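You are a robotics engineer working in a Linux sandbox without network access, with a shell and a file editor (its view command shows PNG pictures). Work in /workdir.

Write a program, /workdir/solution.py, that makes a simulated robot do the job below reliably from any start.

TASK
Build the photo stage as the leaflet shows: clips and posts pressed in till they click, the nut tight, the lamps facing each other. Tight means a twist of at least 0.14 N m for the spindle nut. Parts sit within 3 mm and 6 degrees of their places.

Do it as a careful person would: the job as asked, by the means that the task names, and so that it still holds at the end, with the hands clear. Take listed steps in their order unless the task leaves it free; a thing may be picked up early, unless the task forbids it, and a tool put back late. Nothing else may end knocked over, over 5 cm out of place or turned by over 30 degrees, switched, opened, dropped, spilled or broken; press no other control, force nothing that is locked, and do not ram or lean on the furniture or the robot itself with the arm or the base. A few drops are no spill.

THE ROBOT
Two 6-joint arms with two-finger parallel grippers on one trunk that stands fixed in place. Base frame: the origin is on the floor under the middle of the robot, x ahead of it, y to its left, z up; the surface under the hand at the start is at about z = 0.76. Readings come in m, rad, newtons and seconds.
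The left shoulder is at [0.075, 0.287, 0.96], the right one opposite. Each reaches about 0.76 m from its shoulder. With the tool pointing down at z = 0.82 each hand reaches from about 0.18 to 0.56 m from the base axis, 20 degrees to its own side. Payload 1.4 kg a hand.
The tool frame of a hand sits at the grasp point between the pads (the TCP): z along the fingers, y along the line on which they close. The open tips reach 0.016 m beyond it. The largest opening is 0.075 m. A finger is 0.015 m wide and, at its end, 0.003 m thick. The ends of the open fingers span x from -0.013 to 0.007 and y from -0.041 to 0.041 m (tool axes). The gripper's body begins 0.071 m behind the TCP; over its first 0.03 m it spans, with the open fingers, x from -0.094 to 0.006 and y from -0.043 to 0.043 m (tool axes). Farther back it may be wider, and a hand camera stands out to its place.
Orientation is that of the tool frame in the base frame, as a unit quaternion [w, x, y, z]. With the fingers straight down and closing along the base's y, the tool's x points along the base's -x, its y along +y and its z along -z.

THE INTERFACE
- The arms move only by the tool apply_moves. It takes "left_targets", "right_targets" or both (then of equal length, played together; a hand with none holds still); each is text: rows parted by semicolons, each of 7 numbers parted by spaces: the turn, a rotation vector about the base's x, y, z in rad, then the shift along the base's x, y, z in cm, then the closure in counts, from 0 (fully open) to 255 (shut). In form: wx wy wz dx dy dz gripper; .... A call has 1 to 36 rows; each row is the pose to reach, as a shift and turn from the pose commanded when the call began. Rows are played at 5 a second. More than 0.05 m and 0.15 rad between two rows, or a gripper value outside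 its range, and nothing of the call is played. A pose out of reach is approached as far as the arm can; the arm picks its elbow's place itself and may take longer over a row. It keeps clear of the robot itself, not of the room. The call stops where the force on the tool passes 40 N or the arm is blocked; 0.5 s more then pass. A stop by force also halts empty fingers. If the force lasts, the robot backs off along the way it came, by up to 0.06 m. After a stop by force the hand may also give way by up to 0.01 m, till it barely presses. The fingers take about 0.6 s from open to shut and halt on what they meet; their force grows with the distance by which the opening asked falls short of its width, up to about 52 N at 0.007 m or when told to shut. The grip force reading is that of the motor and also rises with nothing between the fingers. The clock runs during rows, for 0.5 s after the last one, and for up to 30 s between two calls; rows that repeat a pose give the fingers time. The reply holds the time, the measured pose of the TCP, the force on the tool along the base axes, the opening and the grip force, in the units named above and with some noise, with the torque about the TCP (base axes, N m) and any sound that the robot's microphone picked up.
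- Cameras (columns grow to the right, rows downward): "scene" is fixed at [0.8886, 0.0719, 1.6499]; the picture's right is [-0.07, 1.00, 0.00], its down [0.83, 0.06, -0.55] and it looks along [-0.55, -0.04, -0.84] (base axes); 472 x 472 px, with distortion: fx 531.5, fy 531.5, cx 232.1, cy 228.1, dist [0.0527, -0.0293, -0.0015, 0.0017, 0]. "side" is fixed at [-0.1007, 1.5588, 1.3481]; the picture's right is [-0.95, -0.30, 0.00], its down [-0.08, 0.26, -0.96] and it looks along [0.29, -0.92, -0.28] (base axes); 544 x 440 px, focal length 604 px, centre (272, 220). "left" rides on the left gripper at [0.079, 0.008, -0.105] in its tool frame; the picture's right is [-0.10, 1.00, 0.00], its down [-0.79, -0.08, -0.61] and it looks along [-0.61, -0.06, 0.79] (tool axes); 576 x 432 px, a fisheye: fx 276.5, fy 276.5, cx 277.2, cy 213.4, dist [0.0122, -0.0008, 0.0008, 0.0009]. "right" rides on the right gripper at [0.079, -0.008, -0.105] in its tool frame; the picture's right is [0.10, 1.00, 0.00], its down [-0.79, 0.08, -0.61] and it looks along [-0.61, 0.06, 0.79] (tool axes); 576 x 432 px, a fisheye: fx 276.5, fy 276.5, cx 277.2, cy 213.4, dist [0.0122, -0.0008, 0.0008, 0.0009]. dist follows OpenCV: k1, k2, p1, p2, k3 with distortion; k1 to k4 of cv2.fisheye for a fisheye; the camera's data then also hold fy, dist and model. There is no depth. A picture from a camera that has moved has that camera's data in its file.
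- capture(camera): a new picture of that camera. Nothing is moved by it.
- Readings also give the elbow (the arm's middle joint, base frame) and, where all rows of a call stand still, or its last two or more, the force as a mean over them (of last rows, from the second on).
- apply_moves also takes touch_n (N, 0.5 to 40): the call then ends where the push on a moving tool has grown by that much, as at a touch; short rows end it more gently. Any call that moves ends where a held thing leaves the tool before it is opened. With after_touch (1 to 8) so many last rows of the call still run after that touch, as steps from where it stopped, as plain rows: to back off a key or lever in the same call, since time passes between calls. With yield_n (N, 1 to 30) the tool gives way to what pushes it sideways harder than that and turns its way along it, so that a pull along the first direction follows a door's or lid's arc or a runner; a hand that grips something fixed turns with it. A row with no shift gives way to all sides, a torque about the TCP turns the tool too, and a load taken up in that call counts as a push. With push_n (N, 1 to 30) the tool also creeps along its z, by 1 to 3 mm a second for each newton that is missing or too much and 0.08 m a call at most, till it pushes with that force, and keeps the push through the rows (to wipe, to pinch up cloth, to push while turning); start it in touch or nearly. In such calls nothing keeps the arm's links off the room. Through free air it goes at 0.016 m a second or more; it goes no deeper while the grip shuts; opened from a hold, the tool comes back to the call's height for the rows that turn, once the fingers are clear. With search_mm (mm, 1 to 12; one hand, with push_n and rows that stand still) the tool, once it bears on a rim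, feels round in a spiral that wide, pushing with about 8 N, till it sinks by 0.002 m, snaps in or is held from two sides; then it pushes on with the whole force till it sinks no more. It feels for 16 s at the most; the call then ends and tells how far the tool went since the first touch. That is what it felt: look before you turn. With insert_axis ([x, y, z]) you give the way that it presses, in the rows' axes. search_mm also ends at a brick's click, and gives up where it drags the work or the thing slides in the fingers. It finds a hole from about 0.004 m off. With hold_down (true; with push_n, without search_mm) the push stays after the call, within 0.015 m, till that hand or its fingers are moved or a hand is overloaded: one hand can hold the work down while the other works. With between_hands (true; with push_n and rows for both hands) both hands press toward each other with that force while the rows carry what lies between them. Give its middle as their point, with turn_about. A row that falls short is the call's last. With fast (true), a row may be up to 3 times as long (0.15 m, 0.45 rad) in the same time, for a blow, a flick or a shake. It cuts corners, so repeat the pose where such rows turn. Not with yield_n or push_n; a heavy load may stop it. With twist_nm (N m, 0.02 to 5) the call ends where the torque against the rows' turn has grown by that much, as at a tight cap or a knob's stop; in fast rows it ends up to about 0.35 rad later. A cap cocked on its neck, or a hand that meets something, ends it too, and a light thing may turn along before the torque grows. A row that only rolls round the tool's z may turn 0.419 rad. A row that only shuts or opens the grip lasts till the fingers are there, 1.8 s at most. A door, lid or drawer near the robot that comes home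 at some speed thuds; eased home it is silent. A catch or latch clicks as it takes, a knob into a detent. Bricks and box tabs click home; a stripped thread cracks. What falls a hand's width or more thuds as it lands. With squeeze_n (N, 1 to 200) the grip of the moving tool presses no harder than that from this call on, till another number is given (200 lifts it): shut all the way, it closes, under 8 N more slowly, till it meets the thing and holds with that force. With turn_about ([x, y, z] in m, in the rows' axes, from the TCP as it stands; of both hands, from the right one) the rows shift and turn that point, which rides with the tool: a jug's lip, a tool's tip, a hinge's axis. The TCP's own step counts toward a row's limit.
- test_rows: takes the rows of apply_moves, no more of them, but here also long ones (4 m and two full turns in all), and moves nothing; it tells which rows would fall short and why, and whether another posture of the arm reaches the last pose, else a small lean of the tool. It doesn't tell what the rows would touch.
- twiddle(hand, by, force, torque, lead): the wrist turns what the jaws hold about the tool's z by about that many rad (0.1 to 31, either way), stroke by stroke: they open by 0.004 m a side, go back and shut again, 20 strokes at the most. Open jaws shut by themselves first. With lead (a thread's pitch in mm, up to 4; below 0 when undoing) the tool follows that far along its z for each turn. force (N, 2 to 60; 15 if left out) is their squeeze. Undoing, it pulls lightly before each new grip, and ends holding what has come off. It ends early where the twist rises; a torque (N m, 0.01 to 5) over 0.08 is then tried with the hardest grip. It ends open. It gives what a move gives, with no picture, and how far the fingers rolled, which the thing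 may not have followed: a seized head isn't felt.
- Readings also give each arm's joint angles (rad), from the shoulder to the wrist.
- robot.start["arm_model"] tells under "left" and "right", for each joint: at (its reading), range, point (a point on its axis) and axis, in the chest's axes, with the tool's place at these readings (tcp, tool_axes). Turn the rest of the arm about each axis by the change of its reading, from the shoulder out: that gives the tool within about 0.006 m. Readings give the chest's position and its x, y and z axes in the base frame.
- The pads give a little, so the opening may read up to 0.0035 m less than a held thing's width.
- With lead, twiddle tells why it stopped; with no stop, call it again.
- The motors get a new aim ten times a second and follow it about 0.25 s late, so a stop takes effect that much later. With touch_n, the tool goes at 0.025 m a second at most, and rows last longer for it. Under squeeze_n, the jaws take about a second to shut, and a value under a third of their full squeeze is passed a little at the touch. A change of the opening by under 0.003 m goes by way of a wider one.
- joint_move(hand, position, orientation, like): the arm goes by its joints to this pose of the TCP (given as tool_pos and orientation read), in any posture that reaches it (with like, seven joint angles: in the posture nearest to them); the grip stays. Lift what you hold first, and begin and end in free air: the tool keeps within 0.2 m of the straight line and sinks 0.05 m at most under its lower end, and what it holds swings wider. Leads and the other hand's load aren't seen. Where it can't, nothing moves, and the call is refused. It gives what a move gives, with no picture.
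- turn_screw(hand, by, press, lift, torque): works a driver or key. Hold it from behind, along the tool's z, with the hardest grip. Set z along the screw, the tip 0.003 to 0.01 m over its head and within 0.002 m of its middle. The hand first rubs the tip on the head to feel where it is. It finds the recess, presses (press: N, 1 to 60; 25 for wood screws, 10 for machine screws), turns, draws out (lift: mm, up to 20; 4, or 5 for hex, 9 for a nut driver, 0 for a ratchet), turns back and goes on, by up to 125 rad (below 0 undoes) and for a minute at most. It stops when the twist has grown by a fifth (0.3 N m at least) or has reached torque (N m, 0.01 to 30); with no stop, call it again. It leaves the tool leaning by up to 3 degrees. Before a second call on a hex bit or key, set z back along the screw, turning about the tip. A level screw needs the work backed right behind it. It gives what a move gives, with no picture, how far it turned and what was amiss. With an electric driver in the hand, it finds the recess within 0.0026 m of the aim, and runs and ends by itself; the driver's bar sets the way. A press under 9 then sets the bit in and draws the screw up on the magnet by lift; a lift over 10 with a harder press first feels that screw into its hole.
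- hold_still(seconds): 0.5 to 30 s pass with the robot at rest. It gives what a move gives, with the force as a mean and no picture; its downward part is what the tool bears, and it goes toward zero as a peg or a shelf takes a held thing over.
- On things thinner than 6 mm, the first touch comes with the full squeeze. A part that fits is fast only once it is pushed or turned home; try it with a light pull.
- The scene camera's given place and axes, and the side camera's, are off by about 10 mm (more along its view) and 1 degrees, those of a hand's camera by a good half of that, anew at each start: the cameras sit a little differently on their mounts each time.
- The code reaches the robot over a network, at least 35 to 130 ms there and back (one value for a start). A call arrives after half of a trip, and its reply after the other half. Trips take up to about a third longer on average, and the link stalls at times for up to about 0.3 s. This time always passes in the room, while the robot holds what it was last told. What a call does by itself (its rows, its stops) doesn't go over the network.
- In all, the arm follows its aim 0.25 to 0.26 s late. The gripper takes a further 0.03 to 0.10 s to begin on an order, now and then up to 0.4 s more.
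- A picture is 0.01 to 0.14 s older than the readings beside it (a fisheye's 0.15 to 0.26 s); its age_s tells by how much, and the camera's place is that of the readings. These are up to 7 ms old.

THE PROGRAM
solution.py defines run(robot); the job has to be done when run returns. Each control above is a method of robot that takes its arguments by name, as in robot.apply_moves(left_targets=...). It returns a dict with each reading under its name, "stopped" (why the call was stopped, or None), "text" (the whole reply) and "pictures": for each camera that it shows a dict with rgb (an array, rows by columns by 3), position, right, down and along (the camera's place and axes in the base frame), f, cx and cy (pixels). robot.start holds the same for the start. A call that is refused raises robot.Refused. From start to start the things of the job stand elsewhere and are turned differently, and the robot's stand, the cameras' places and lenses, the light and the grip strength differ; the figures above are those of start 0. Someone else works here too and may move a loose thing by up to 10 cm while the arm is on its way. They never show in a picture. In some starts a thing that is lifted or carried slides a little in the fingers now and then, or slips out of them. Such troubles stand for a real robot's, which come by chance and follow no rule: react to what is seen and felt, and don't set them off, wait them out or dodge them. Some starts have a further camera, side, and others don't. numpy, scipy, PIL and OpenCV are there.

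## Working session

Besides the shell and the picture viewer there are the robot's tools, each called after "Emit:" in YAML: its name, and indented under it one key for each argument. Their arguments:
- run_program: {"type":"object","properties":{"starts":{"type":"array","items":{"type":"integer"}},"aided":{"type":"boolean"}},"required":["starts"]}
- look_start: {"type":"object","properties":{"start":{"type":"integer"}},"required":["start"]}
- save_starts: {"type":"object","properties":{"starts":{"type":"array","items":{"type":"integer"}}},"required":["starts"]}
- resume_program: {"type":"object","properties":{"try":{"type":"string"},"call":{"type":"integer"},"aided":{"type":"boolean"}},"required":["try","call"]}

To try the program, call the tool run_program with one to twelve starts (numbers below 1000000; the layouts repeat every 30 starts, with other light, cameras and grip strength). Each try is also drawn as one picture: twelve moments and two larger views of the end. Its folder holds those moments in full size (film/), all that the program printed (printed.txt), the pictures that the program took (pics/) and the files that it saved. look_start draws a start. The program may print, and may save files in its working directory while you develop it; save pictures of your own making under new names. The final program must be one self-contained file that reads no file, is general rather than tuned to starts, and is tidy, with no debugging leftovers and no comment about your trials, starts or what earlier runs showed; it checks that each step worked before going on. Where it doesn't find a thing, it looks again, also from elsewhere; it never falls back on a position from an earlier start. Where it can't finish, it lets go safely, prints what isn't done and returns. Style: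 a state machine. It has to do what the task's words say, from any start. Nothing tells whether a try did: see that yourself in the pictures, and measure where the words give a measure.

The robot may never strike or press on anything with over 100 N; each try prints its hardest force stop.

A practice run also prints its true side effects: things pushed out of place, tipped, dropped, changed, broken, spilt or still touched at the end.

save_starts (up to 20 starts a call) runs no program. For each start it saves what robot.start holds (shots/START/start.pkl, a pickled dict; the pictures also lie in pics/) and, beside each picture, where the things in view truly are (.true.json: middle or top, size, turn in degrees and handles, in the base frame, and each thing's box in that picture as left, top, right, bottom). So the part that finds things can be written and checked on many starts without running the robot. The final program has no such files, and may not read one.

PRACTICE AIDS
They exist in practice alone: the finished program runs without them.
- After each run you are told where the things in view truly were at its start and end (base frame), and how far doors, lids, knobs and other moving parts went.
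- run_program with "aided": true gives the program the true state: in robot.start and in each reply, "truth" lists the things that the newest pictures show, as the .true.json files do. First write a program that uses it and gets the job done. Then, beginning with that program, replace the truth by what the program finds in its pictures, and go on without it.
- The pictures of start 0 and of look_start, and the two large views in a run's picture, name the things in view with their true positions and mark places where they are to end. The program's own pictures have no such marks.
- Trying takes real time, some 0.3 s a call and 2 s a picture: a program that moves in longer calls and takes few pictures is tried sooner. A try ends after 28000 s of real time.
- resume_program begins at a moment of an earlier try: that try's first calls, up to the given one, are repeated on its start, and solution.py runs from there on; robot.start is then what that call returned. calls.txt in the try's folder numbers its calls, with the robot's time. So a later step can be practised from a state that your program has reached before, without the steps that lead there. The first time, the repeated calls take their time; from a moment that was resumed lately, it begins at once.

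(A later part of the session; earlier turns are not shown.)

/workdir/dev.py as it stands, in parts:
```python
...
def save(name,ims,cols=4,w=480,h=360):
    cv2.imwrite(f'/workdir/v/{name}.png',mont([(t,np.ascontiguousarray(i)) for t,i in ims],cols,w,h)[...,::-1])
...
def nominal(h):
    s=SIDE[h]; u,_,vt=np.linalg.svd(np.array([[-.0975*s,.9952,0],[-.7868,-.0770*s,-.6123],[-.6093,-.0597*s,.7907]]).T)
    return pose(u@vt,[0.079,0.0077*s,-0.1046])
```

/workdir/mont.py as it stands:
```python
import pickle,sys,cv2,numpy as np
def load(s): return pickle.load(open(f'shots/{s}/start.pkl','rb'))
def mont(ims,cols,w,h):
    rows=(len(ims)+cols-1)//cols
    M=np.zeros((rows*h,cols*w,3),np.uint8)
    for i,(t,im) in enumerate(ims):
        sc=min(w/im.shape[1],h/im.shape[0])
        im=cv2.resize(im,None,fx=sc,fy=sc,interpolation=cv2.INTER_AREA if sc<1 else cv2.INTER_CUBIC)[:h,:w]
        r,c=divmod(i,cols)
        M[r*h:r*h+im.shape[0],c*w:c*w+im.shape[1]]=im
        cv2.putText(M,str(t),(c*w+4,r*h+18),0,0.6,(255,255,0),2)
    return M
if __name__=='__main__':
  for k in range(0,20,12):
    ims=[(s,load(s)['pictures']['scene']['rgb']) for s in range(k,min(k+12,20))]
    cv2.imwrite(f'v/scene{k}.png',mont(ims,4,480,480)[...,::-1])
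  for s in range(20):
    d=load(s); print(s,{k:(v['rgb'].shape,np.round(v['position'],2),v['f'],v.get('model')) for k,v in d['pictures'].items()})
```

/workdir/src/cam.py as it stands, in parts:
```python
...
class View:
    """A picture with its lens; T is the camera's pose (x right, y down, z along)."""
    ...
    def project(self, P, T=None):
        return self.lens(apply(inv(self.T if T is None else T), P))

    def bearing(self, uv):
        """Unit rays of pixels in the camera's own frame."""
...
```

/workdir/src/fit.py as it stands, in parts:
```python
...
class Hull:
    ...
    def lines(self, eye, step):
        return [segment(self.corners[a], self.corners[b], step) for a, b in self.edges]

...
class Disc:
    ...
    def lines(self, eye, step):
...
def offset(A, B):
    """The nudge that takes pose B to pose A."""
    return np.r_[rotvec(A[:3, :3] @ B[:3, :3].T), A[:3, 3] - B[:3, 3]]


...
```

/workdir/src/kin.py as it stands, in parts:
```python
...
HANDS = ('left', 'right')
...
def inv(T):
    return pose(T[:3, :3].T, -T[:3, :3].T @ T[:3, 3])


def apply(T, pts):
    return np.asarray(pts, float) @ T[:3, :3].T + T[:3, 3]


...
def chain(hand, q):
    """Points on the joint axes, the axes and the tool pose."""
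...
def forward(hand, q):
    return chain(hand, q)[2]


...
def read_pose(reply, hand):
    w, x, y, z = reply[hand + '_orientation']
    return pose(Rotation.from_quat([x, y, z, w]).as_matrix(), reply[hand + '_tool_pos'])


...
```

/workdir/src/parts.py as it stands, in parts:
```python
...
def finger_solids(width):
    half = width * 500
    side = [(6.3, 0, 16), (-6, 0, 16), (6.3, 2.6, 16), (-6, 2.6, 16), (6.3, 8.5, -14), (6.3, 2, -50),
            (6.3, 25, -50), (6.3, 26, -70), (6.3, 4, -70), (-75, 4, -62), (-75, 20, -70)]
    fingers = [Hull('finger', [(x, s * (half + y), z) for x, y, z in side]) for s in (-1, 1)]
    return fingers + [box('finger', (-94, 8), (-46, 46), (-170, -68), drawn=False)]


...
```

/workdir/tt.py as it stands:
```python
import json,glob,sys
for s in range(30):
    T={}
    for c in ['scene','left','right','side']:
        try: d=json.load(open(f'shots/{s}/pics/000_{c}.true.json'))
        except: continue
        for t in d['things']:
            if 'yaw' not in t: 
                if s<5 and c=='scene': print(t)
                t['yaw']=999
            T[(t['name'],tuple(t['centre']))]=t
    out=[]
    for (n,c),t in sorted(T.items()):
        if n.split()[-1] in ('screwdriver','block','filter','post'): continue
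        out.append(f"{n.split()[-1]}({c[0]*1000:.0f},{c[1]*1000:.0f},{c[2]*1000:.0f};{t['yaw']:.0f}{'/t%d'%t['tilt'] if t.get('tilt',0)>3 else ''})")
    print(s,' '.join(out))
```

View /workdir/v/a.png

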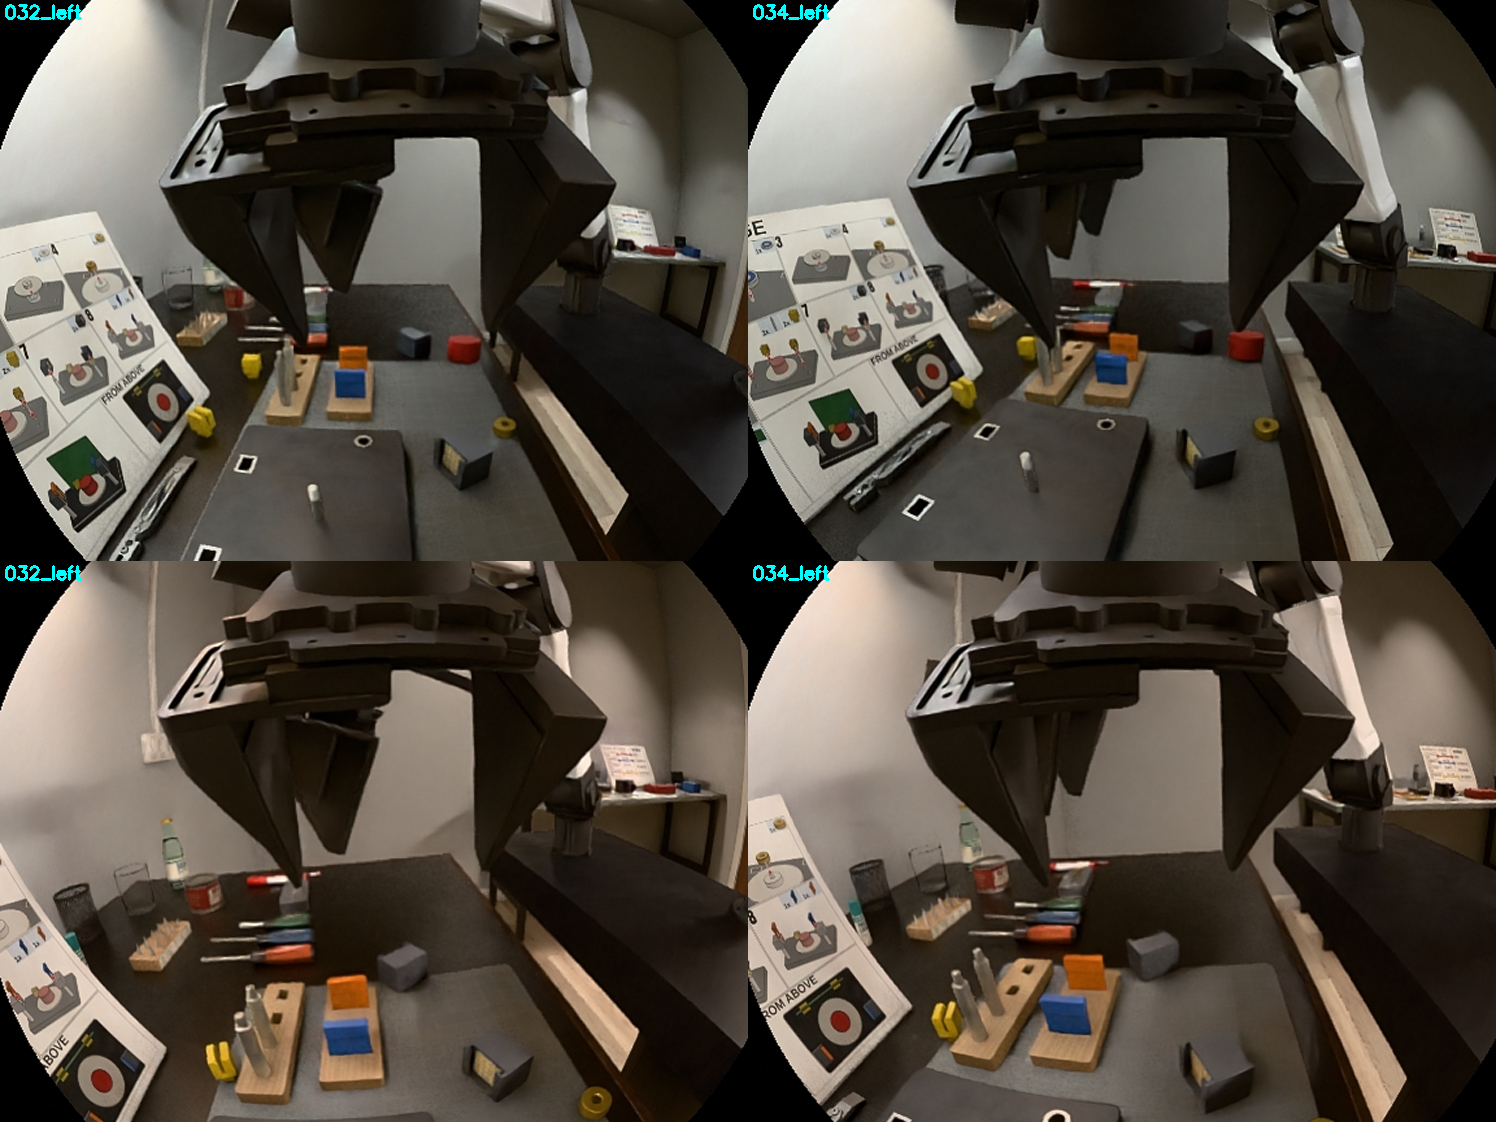

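View /workdir/runs/006_start7/pics/000_side.png

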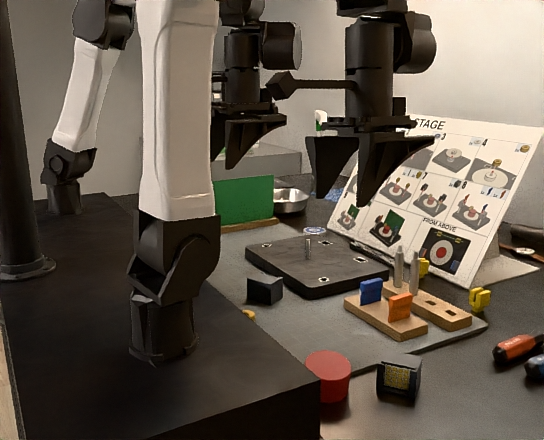

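```bash
cd /workdir && python - <<'E'
from dev import *
ims=[]
for s in (0,7,9,3):
  d=load(s)
  for c in ('scene','side'):
    if c not in d['pictures']: continue
    v=View(d['pictures'][c]); im=((v.rgb/255.)**.6*255).astype(np.uint8); im=cv2.resize(im,None,fx=1.5,fy=1.5)
    B=box('black',(-40,150),(-400,400),(850,893))
    for P,D in B.lines(0,0.01):
        for u in v.project(P): cv2.circle(im,tuple((u*1.5).astype(int)),1,(0,255,0),-1)
    for h in HANDS:
        T=read_pose(d,h)
        for S in finger_solids(.075)+[box('black',(70,105),(-18,18),(-135,-95))]:
            for u in v.project(apply(T,S.corners)): cv2.circle(im,tuple((u*1.5).astype(int)),2,(255,0,255),-1)
    ims.append((f'{s}{c}',im))
save('a',ims[:6],3,660,600)
E
```

```text
(no output)
```

View /workdir/v/a.png

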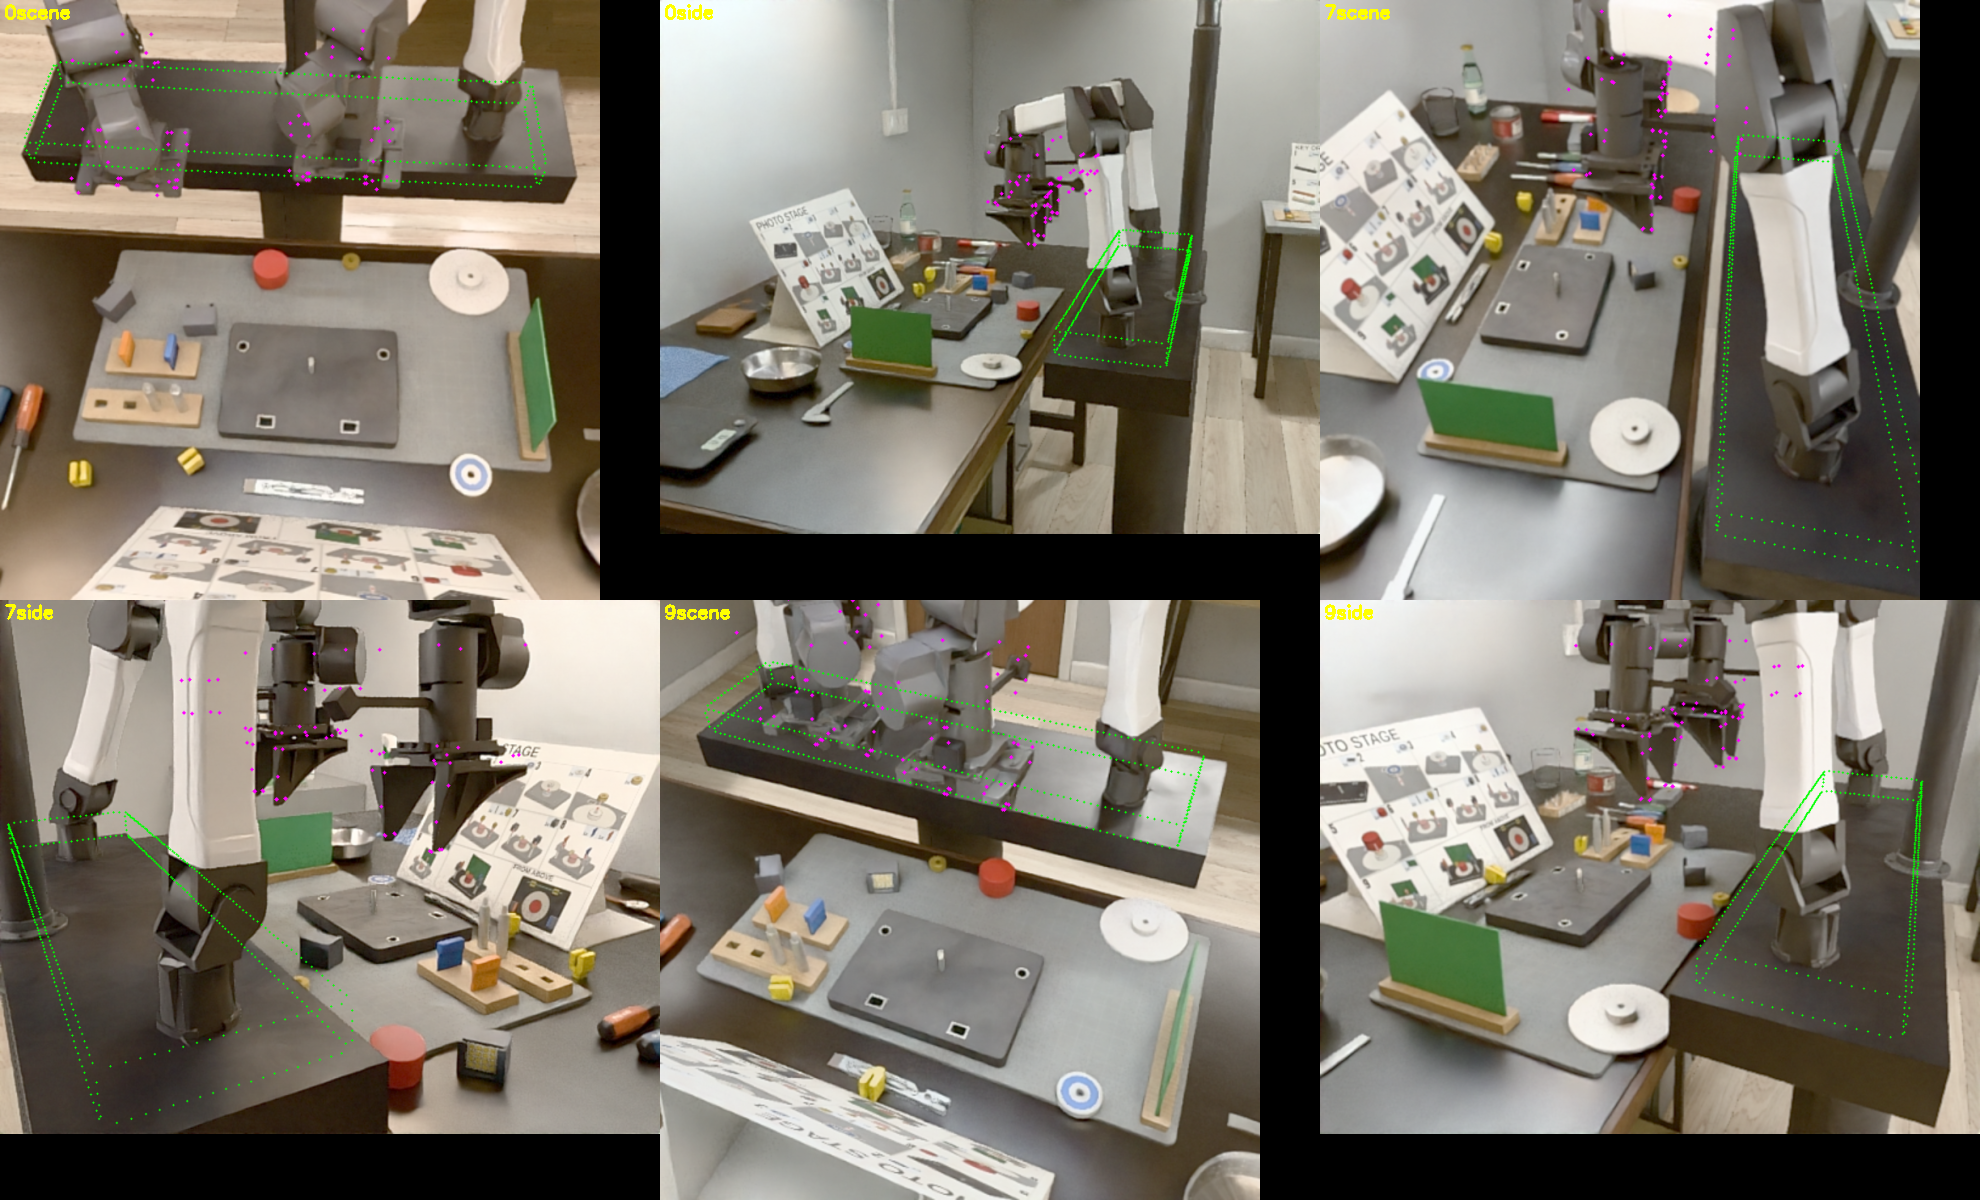

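```bash
cd /workdir && python - <<'E'
from dev import *
def tri(obs):
    A=np.zeros((3,3));b=np.zeros(3)
    for s,c,uv in obs:
        v=View(load(s)['pictures'][c]); d=v.T[:3,:3]@v.bearing(np.array(uv,float)); M=np.eye(3)-np.outer(d,d);A+=M;b+=M@v.T[:3,3]
    return np.linalg.solve(A,b)
print(tri([(7,'side',(320,383)),(9,'scene',(28,106)),(0,'scene',(17,118))]))
print(tri([(9,'scene',(429,200.6)),(0,'scene',(454,140)),(0,'side',(317,302.5)),(9,'side',(290,325.6))]))
print([np.round(load(s)['chest position'],3).tolist() for s in range(0,40,4)])
E
python tt.py | cut -c1-330
```

```text
[ 0.1548 -0.4242  0.8525]
[0.1536 0.4466 0.8611]
[[0.0, 0.0, 0.96], [-0.0, -0.0, 0.96], [0.0, -0.0, 0.96], [0.0, 0.0, 0.96], [-0.0, 0.0, 0.96], [-0.0, 0.0, 0.96], [-0.0, 0.0, 0.96], [0.0, 0.0, 0.96], [-0.0, -0.0, 0.96], [-0.0, -0.0, 0.96]]
0 ring(605,264,769;-75/t9) backdrop(487,343,826;0) board(432,50,771;-90) head(381,-253,784;-119) head(405,-118,784;-174) plinth(308,-23,782;135) nut(279,100,772;-102) base(492,50,795;-90) platter(302,281,774;22) clip(616,-99,777;-46) clip(642,-239,777;12)
1 ring(561,360,771;-34) backdrop(487,443,826;0) board(432,150,771;-90) head(263,-41,783;124/t10) head(329,-149,784;89) plinth(266,88,782;24/t12) nut(263,151,770;-98/t18) base(492,150,795;-90) platter(291,374,774;-166) clip(544,-136,788;-90) clip(585,-102,783;-172)
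2 ring(473,334,771;-141) backdrop(437,393,826;0) board(382,100,771;-90) head(257,-192,784;128) head(314,168,784;138) plinth(290,-82,782;170) nut(325,-5,772;110) base(442,100,795;-90) platter(298,310,774;171) clip(494,-186,788;-90) clip(584,-133,777;-76)
{'name': 'calliper slide', 'centre': [0.531, 0.499, 0.764], 'moves': 'slides', 'axis': [0.0, -1.0, -0.02], 'now': -0.0, 'shut_open': [0.0, 0.1]}
3 ring(622,173,765;-3) slide(531,499,764;999) backdrop(487,293,826;0) head(293,-185,784;70) head(472,-393,778;58) plinth(256,-8,780;157/t8) nut(248,-90,766;63) base(492,0,795;-90) calliper(519,452,763;-90) platter(387,205,774;-90) clip(601,-163,777;85) clip(605,-52,777;-73)
{'name': 'calliper slide', 'centre': [0.531, 0.499, 0.764], 'moves': 'slides', 'axis': [0.0, -1.0, -0.02], 'now': -0.0, 'shut_open': [0.0, 0.1]}
4 ring(619,210,765;-13) slide(531,499,764;999) backdrop(487,293,826;0) head(345,-191,784;-4) head(453,-332,782;80/t12) plinth(261,78,781;40/t10) nut(355,47,772;83) base(506,-10,795;-70) calliper(519,452,763;-90) platter(387,205,774;-90) clip(586,-214,783;-2) clip(630,-206,777;61)
5 ring(436,215,771;-14) backdrop(437,343,826;0) board(382,50,771;-90) head(229,-244,784;-4) head(292,18,784;128) plinth(317,-120,782;-25) nut(265,159,772;-118) base(442,50,795;-90) platter(252,305,774;-168) clip(463,-90,776;-55/t90) clip(586,-93,777;1)
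6 ring(531,278,771;71) backdrop(437,393,826;0) head(278,-158,784;-160) head(414,-324,778;22) handle(544,-385,771;1) plinth(224,107,782;-73) nut(284,455,766;-164) base(442,100,795;-90) platter(261,246,774;-24) clip(552,-145,777;1) clip(558,-74,777;-15)
7 ring(570,188,765;-75) backdrop(437,293,826;0) board(382,0,771;-90) head(300,-74,784;27) head(323,-366,778;-144) plinth(243,-331,781;119/t10) nut(236,-132,772;124) base(442,0,795;-90) platter(260,246,774;-24) clip(572,-271,777;4) clip(589,-124,777;162)
8 ring(571,370,771;-35) backdrop(487,493,826;0) board(432,200,771;-90) head(253,224,781;160/t8) head(280,45,784;-169) plinth(367,11,782;-64) nut(275,-25,772;-83) base(492,200,795;-90) platter(309,398,774;153) clip(606,-52,771;89/t92) clip(638,-1,777;26)
9 ring(525,361,771;87) backdrop(437,443,826;0) board(382,150,771;-90) head(296,-5,784;25) head(356,-169,784;-57) plate(591,162,768;-92) plinth(234,156,782;107) nut(228,55,772;-72) base(442,150,795;-90) platter(242,380,774;12) clip(534,-29,783;-68) clip(603,140,780;-171/t76)
10 ring(510,384,771;-123) backdrop(437,443,826;0) board(382,150,771;-90) head(225,-121,784;-3) head(307,74,784;-174) plate(591,162,768;-92) plinth(208,254,780;0/t9) nut(230,74,772;-19) base(442,150,795;-90) platter(347,360,774;-173) clip(538,-1,783;-171) clip(579,42,777;161)
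11 ring(509,334,771;-95) backdrop(487,393,826;0) board(432,100,771;-90) head(327,-80,784;-123) head(454,-278,778;-118) handle(594,-385,771;1) plinth(274,121,782;-119) nut(348,54,772;-47) base(492,100,795;-90) platter(401,302,774;-177) clip(607,-15,777;53) clip(609,-94,777;-3)
12 ring(578,282,771;45) backdrop(487,343,826;0) board(432,50,771;-90) head(299,112,784;-105) head(437,-264,784;-131) plinth(276,-229,782;-126) nut(346,-62,772;-151) base(492,50,795;-90) platter(328,260,774;-98) clip(587,-199,783;-55) clip(590,-130,783;45)
13 ring(412,225,771;-50) backdrop(387,343,826;0) board(332,50,771;-90) head(217,-161,784;-66) head(238,-288,781;-178/t9) plinth(253,-69,782;141) nut(226,23,772;-25) base(392,50,795;-90) platter(204,285,774;174) clip(512,-177,777;94) clip(528,-215,770;-63/t90)
14 ring(513,271,771;126) backdrop(437,343,826;0) board(382,50,771;-90) head(246,-226,784;-13) head(260,-74,784;2) plinth(206,25,780;101/t9) nut(289,65,772;91) base(442,50,795;-90) platter(252,297,774;144) clip(563,-109,777;-86) clip(586,-201,777;-176)
15 ring(567,291,768;-10/t7) backdrop(437,393,826;0) board(382,100,771;-90) head(202,118,778;1) head(236,-189,784;96) plinth(292,-22,782;-76) nut(257,-139,772;-113) base(442,100,795;-90) platter(257,256,774;-25) clip(560,-104,772;31/t90) clip(580,-158,777;-110)
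16 ring(590,415,771;123) backdrop(487,493,826;0) board(432,200,771;-90) head(258,274,782;-139/t8) head(278,13,784;157) plinth(310,176,782;-157) nut(373,77,772;-103) base(492,200,795;-90) platter(311,421,774;-162) clip(611,168,777;99) clip(638,-84,777;-113)
17 ring(619,269,765;4) backdrop(487,393,826;0) board(432,100,771;-90) head(274,75,784;-163) head(348,203,784;-19) plinth(406,-219,782;130) nut(301,-133,772;-89) base(492,100,795;-90) platter(387,305,774;-90) clip(506,-173,784;-180/t36) clip(625,-70,777;-163)
18 ring(595,219,770;-143/t12) backdrop(487,343,826;0) board(432,50,771;-90) head(251,-162,778;173) head(361,-311,778;-38) plinth(308,14,782;3) nut(312,87,772;-27) base(492,50,795;-90) platter(317,184,774;88) clip(632,-121,770;79/t90) clip(635,-222,770;-85/t90)
19 ring(508,255,771;149) backdrop(437,343,826;0) board(382,50,771;-90) head(227,-52,784;-153) head(274,-133,784;58) plinth(305,-326,776;85) nut(224,100,772;60) base(442,50,795;-90) platter(240,276,774;-164) clip(539,-126,783;-20) clip(583,-65,777;133)
20 ring(531,396,771;-172) backdrop(437,493,826;0) board(382,200,771;-90) head(235,68,784;-168) head(287,-114,784;107) plinth(229,202,782;60) nut(339,591,766;147) base(442,200,795;-90) platter(337,405,774;-90) clip(577,-9,777;126) clip(593,72,777;6)
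21 ring(564,392,771;179) backdrop(487,443,826;0) board(432,150,771;-90) head(303,-114,784;46) head(384,-68,784;-18) plinth(342,159,782;22) nut(312,236,772;141) base(492,150,795;-90) platter(387,355,774;-90) clip(602,-27,777;23) clip(609,-132,777;29)
22 ring(541,257,771;-110) backdrop(537,343,826;0) board(482,50,771;-90) head(362,-92,784;-25) head(454,-291,781;-137/t7) plinth(431,-169,782;82) nut(343,-157,772;-24) base(532,72,795;-91) calliper(569,502,763;-90) platter(353,236,774;-5) clip(657,-239,777;91) clip(666,-5,777;163)
23 ring(557,338,769;9/t9) backdrop(437,393,826;0) board(382,100,771;-90) head(203,0,781;87/t9) head(255,-188,784;-10) plinth(398,-293,776;-17) nut(254,175,772;-84) base(442,100,795;-90) platter(242,328,774;169) clip(558,-79,777;-143) clip(566,9,777;-58)
24 ring(744,109,771;-159) backdrop(764,216,826;-45) head(243,-131,784;-146) head(378,157,782;-145/t9) screw(221,-453,777;-129) plinth(475,146,782;50) screw(206,-471,777;-129) nut(310,96,766;75) base(560,6,795;-135) platter(596,288,774;-133) clip(465,-304,777;80) clip(486,-235,777;-179)
25 ring(564,425,768;36/t7) backdrop(437,493,826;0) board(382,200,771;-90) head(216,-1,783;-29/t12) head(248,-125,783;77/t16) plinth(389,-144,780;-31/t7) nut(211,206,769;3/t15) base(442,200,795;-90) platter(252,440,774;100) clip(494,-46,788;-90) clip(590,95,777;-20)
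26 ring(593,341,771;-123/t13) backdrop(487,443,826;0) board(432,150,771;-90) head(274,256,784;70) head(355,-1,784;74) plate(641,162,768;-92) plinth(257,-41,780;-85/t9) nut(254,39,766;-81) base(492,150,795;-90) platter(387,355,774;-90) clip(619,-109,777;-74) clip(631,19,772;42/t90)
27 ring(494,288,771;42) backdrop(437,343,826;0) board(382,50,771;-90) head(204,86,781;-86/t9) head(353,-118,784;-69) handle(544,-435,771;1) plinth(239,-17,782;-46) nut(380,436,766;-59) base(442,50,795;-90) platter(257,260,774;88) clip(557,-137,771;81/t92) clip(568,-211,777;-7)
28 ring(500,384,771;0) backdrop(437,443,826;0) board(382,150,771;-90) head(262,208,784;79) head(354,-243,778;94) plinth(296,-114,782;-6) nut(324,30,772;175) base(442,150,795;-90) platter(395,365,774;-95) clip(576,-64,777;51) clip(588,-12,777;-17)
29 ring(574,350,771;-14) backdrop(487,443,826;0) board(432,150,771;-90) head(281,-215,778;38) head(334,-132,784;62) plinth(280,-47,782;52) nut(287,81,772;103) base(492,150,795;-90) platter(304,298,774;117) clip(580,-100,783;-78) clip(611,-20,777;75)
```

```bash
cd /workdir && python - <<'E'
from dev import *
L=pickle.load(open('runs/005_start0/log.pkl','rb'))
def jac(h,q):
    P,A,T=chain(h,q); return np.vstack([A.T,np.cross(A,T[:3,3]-P).T])
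for h in HANDS:
    M=[e for e in L if e['kind']=='move' and e['hand']==h]
    E=np.array([offset(e['T'],forward(h,e['q'])) for e in M])*1000
    print(h,E.mean(0).round(2),E.std(0).round(2))
    Pp=[e for e in L if e['kind']=='pic' and e['hand']==h]
    E=np.array([offset(View(e['pic']).T@inv(nominal(h)),e['T']) for e in Pp])*1000
    print(h,E.mean(0).round(2),E.std(0).round(2))
    # stiffness from force only
    A=[];b=[]
    for e in M:
        Ji=np.linalg.inv(jac(h,e['q']).T)[3:]
        A.append(Ji*(e['qc']-e['q']));b.append(e['f'])
    A=np.concatenate(A);b=np.concatenate(b);k=np.linalg.lstsq(A,b,rcond=None)[0];print(k,(A@k-b).std(),b.std())
print(Pp[0]['pic'].keys(),{k:v for k,v in Pp[0]['pic'].items() if k!='rgb'})
E
```

```text
left [ 0.05  0.28  0.19 -0.01  0.02 -0.02] [0.97 1.38 1.02 0.25 0.3  0.29]
left [ 1.3  -0.28  0.45 -1.06 -0.53  0.1 ] [0.94 1.   0.96 0.19 0.19 0.16]
[-17.0478 -15.526   -3.9099  -2.9833   1.5247  -3.2591] 1.071033285991419 2.2326928434814612
right [ 0.07 -0.02 -0.02 -0.01  0.02  0.01] [1.09 1.19 1.16 0.25 0.24 0.32]
right [ 0.98  0.01  0.57  0.39 -1.19 -0.32] [1.16 1.01 1.   0.22 0.23 0.26]
[  5.2324 -13.7737  -8.3606   2.8736   2.5181  -2.8107] 1.1413082443636529 2.487685582133633
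dict_keys(['position', 'right', 'down', 'along', 'f', 'cx', 'cy', 'fy', 'dist', 'model', 'age_s', 'rgb']) {'position': array([ 0.3935, -0.1127,  1.0601]), 'right': array([-0.9745,  0.2203, -0.0431]), 'down': array([0.0744, 0.4981, 0.8639]), 'along': array([ 0.2117,  0.8387, -0.5019]), 'f': 276.5, 'cx': 277.2, 'cy': 213.4, 'fy': 276.5, 'dist': array([ 0.0122, -0.0008,  0.0008,  0.0009]), 'model': 'fisheye', 'age_s': 0.197}
```

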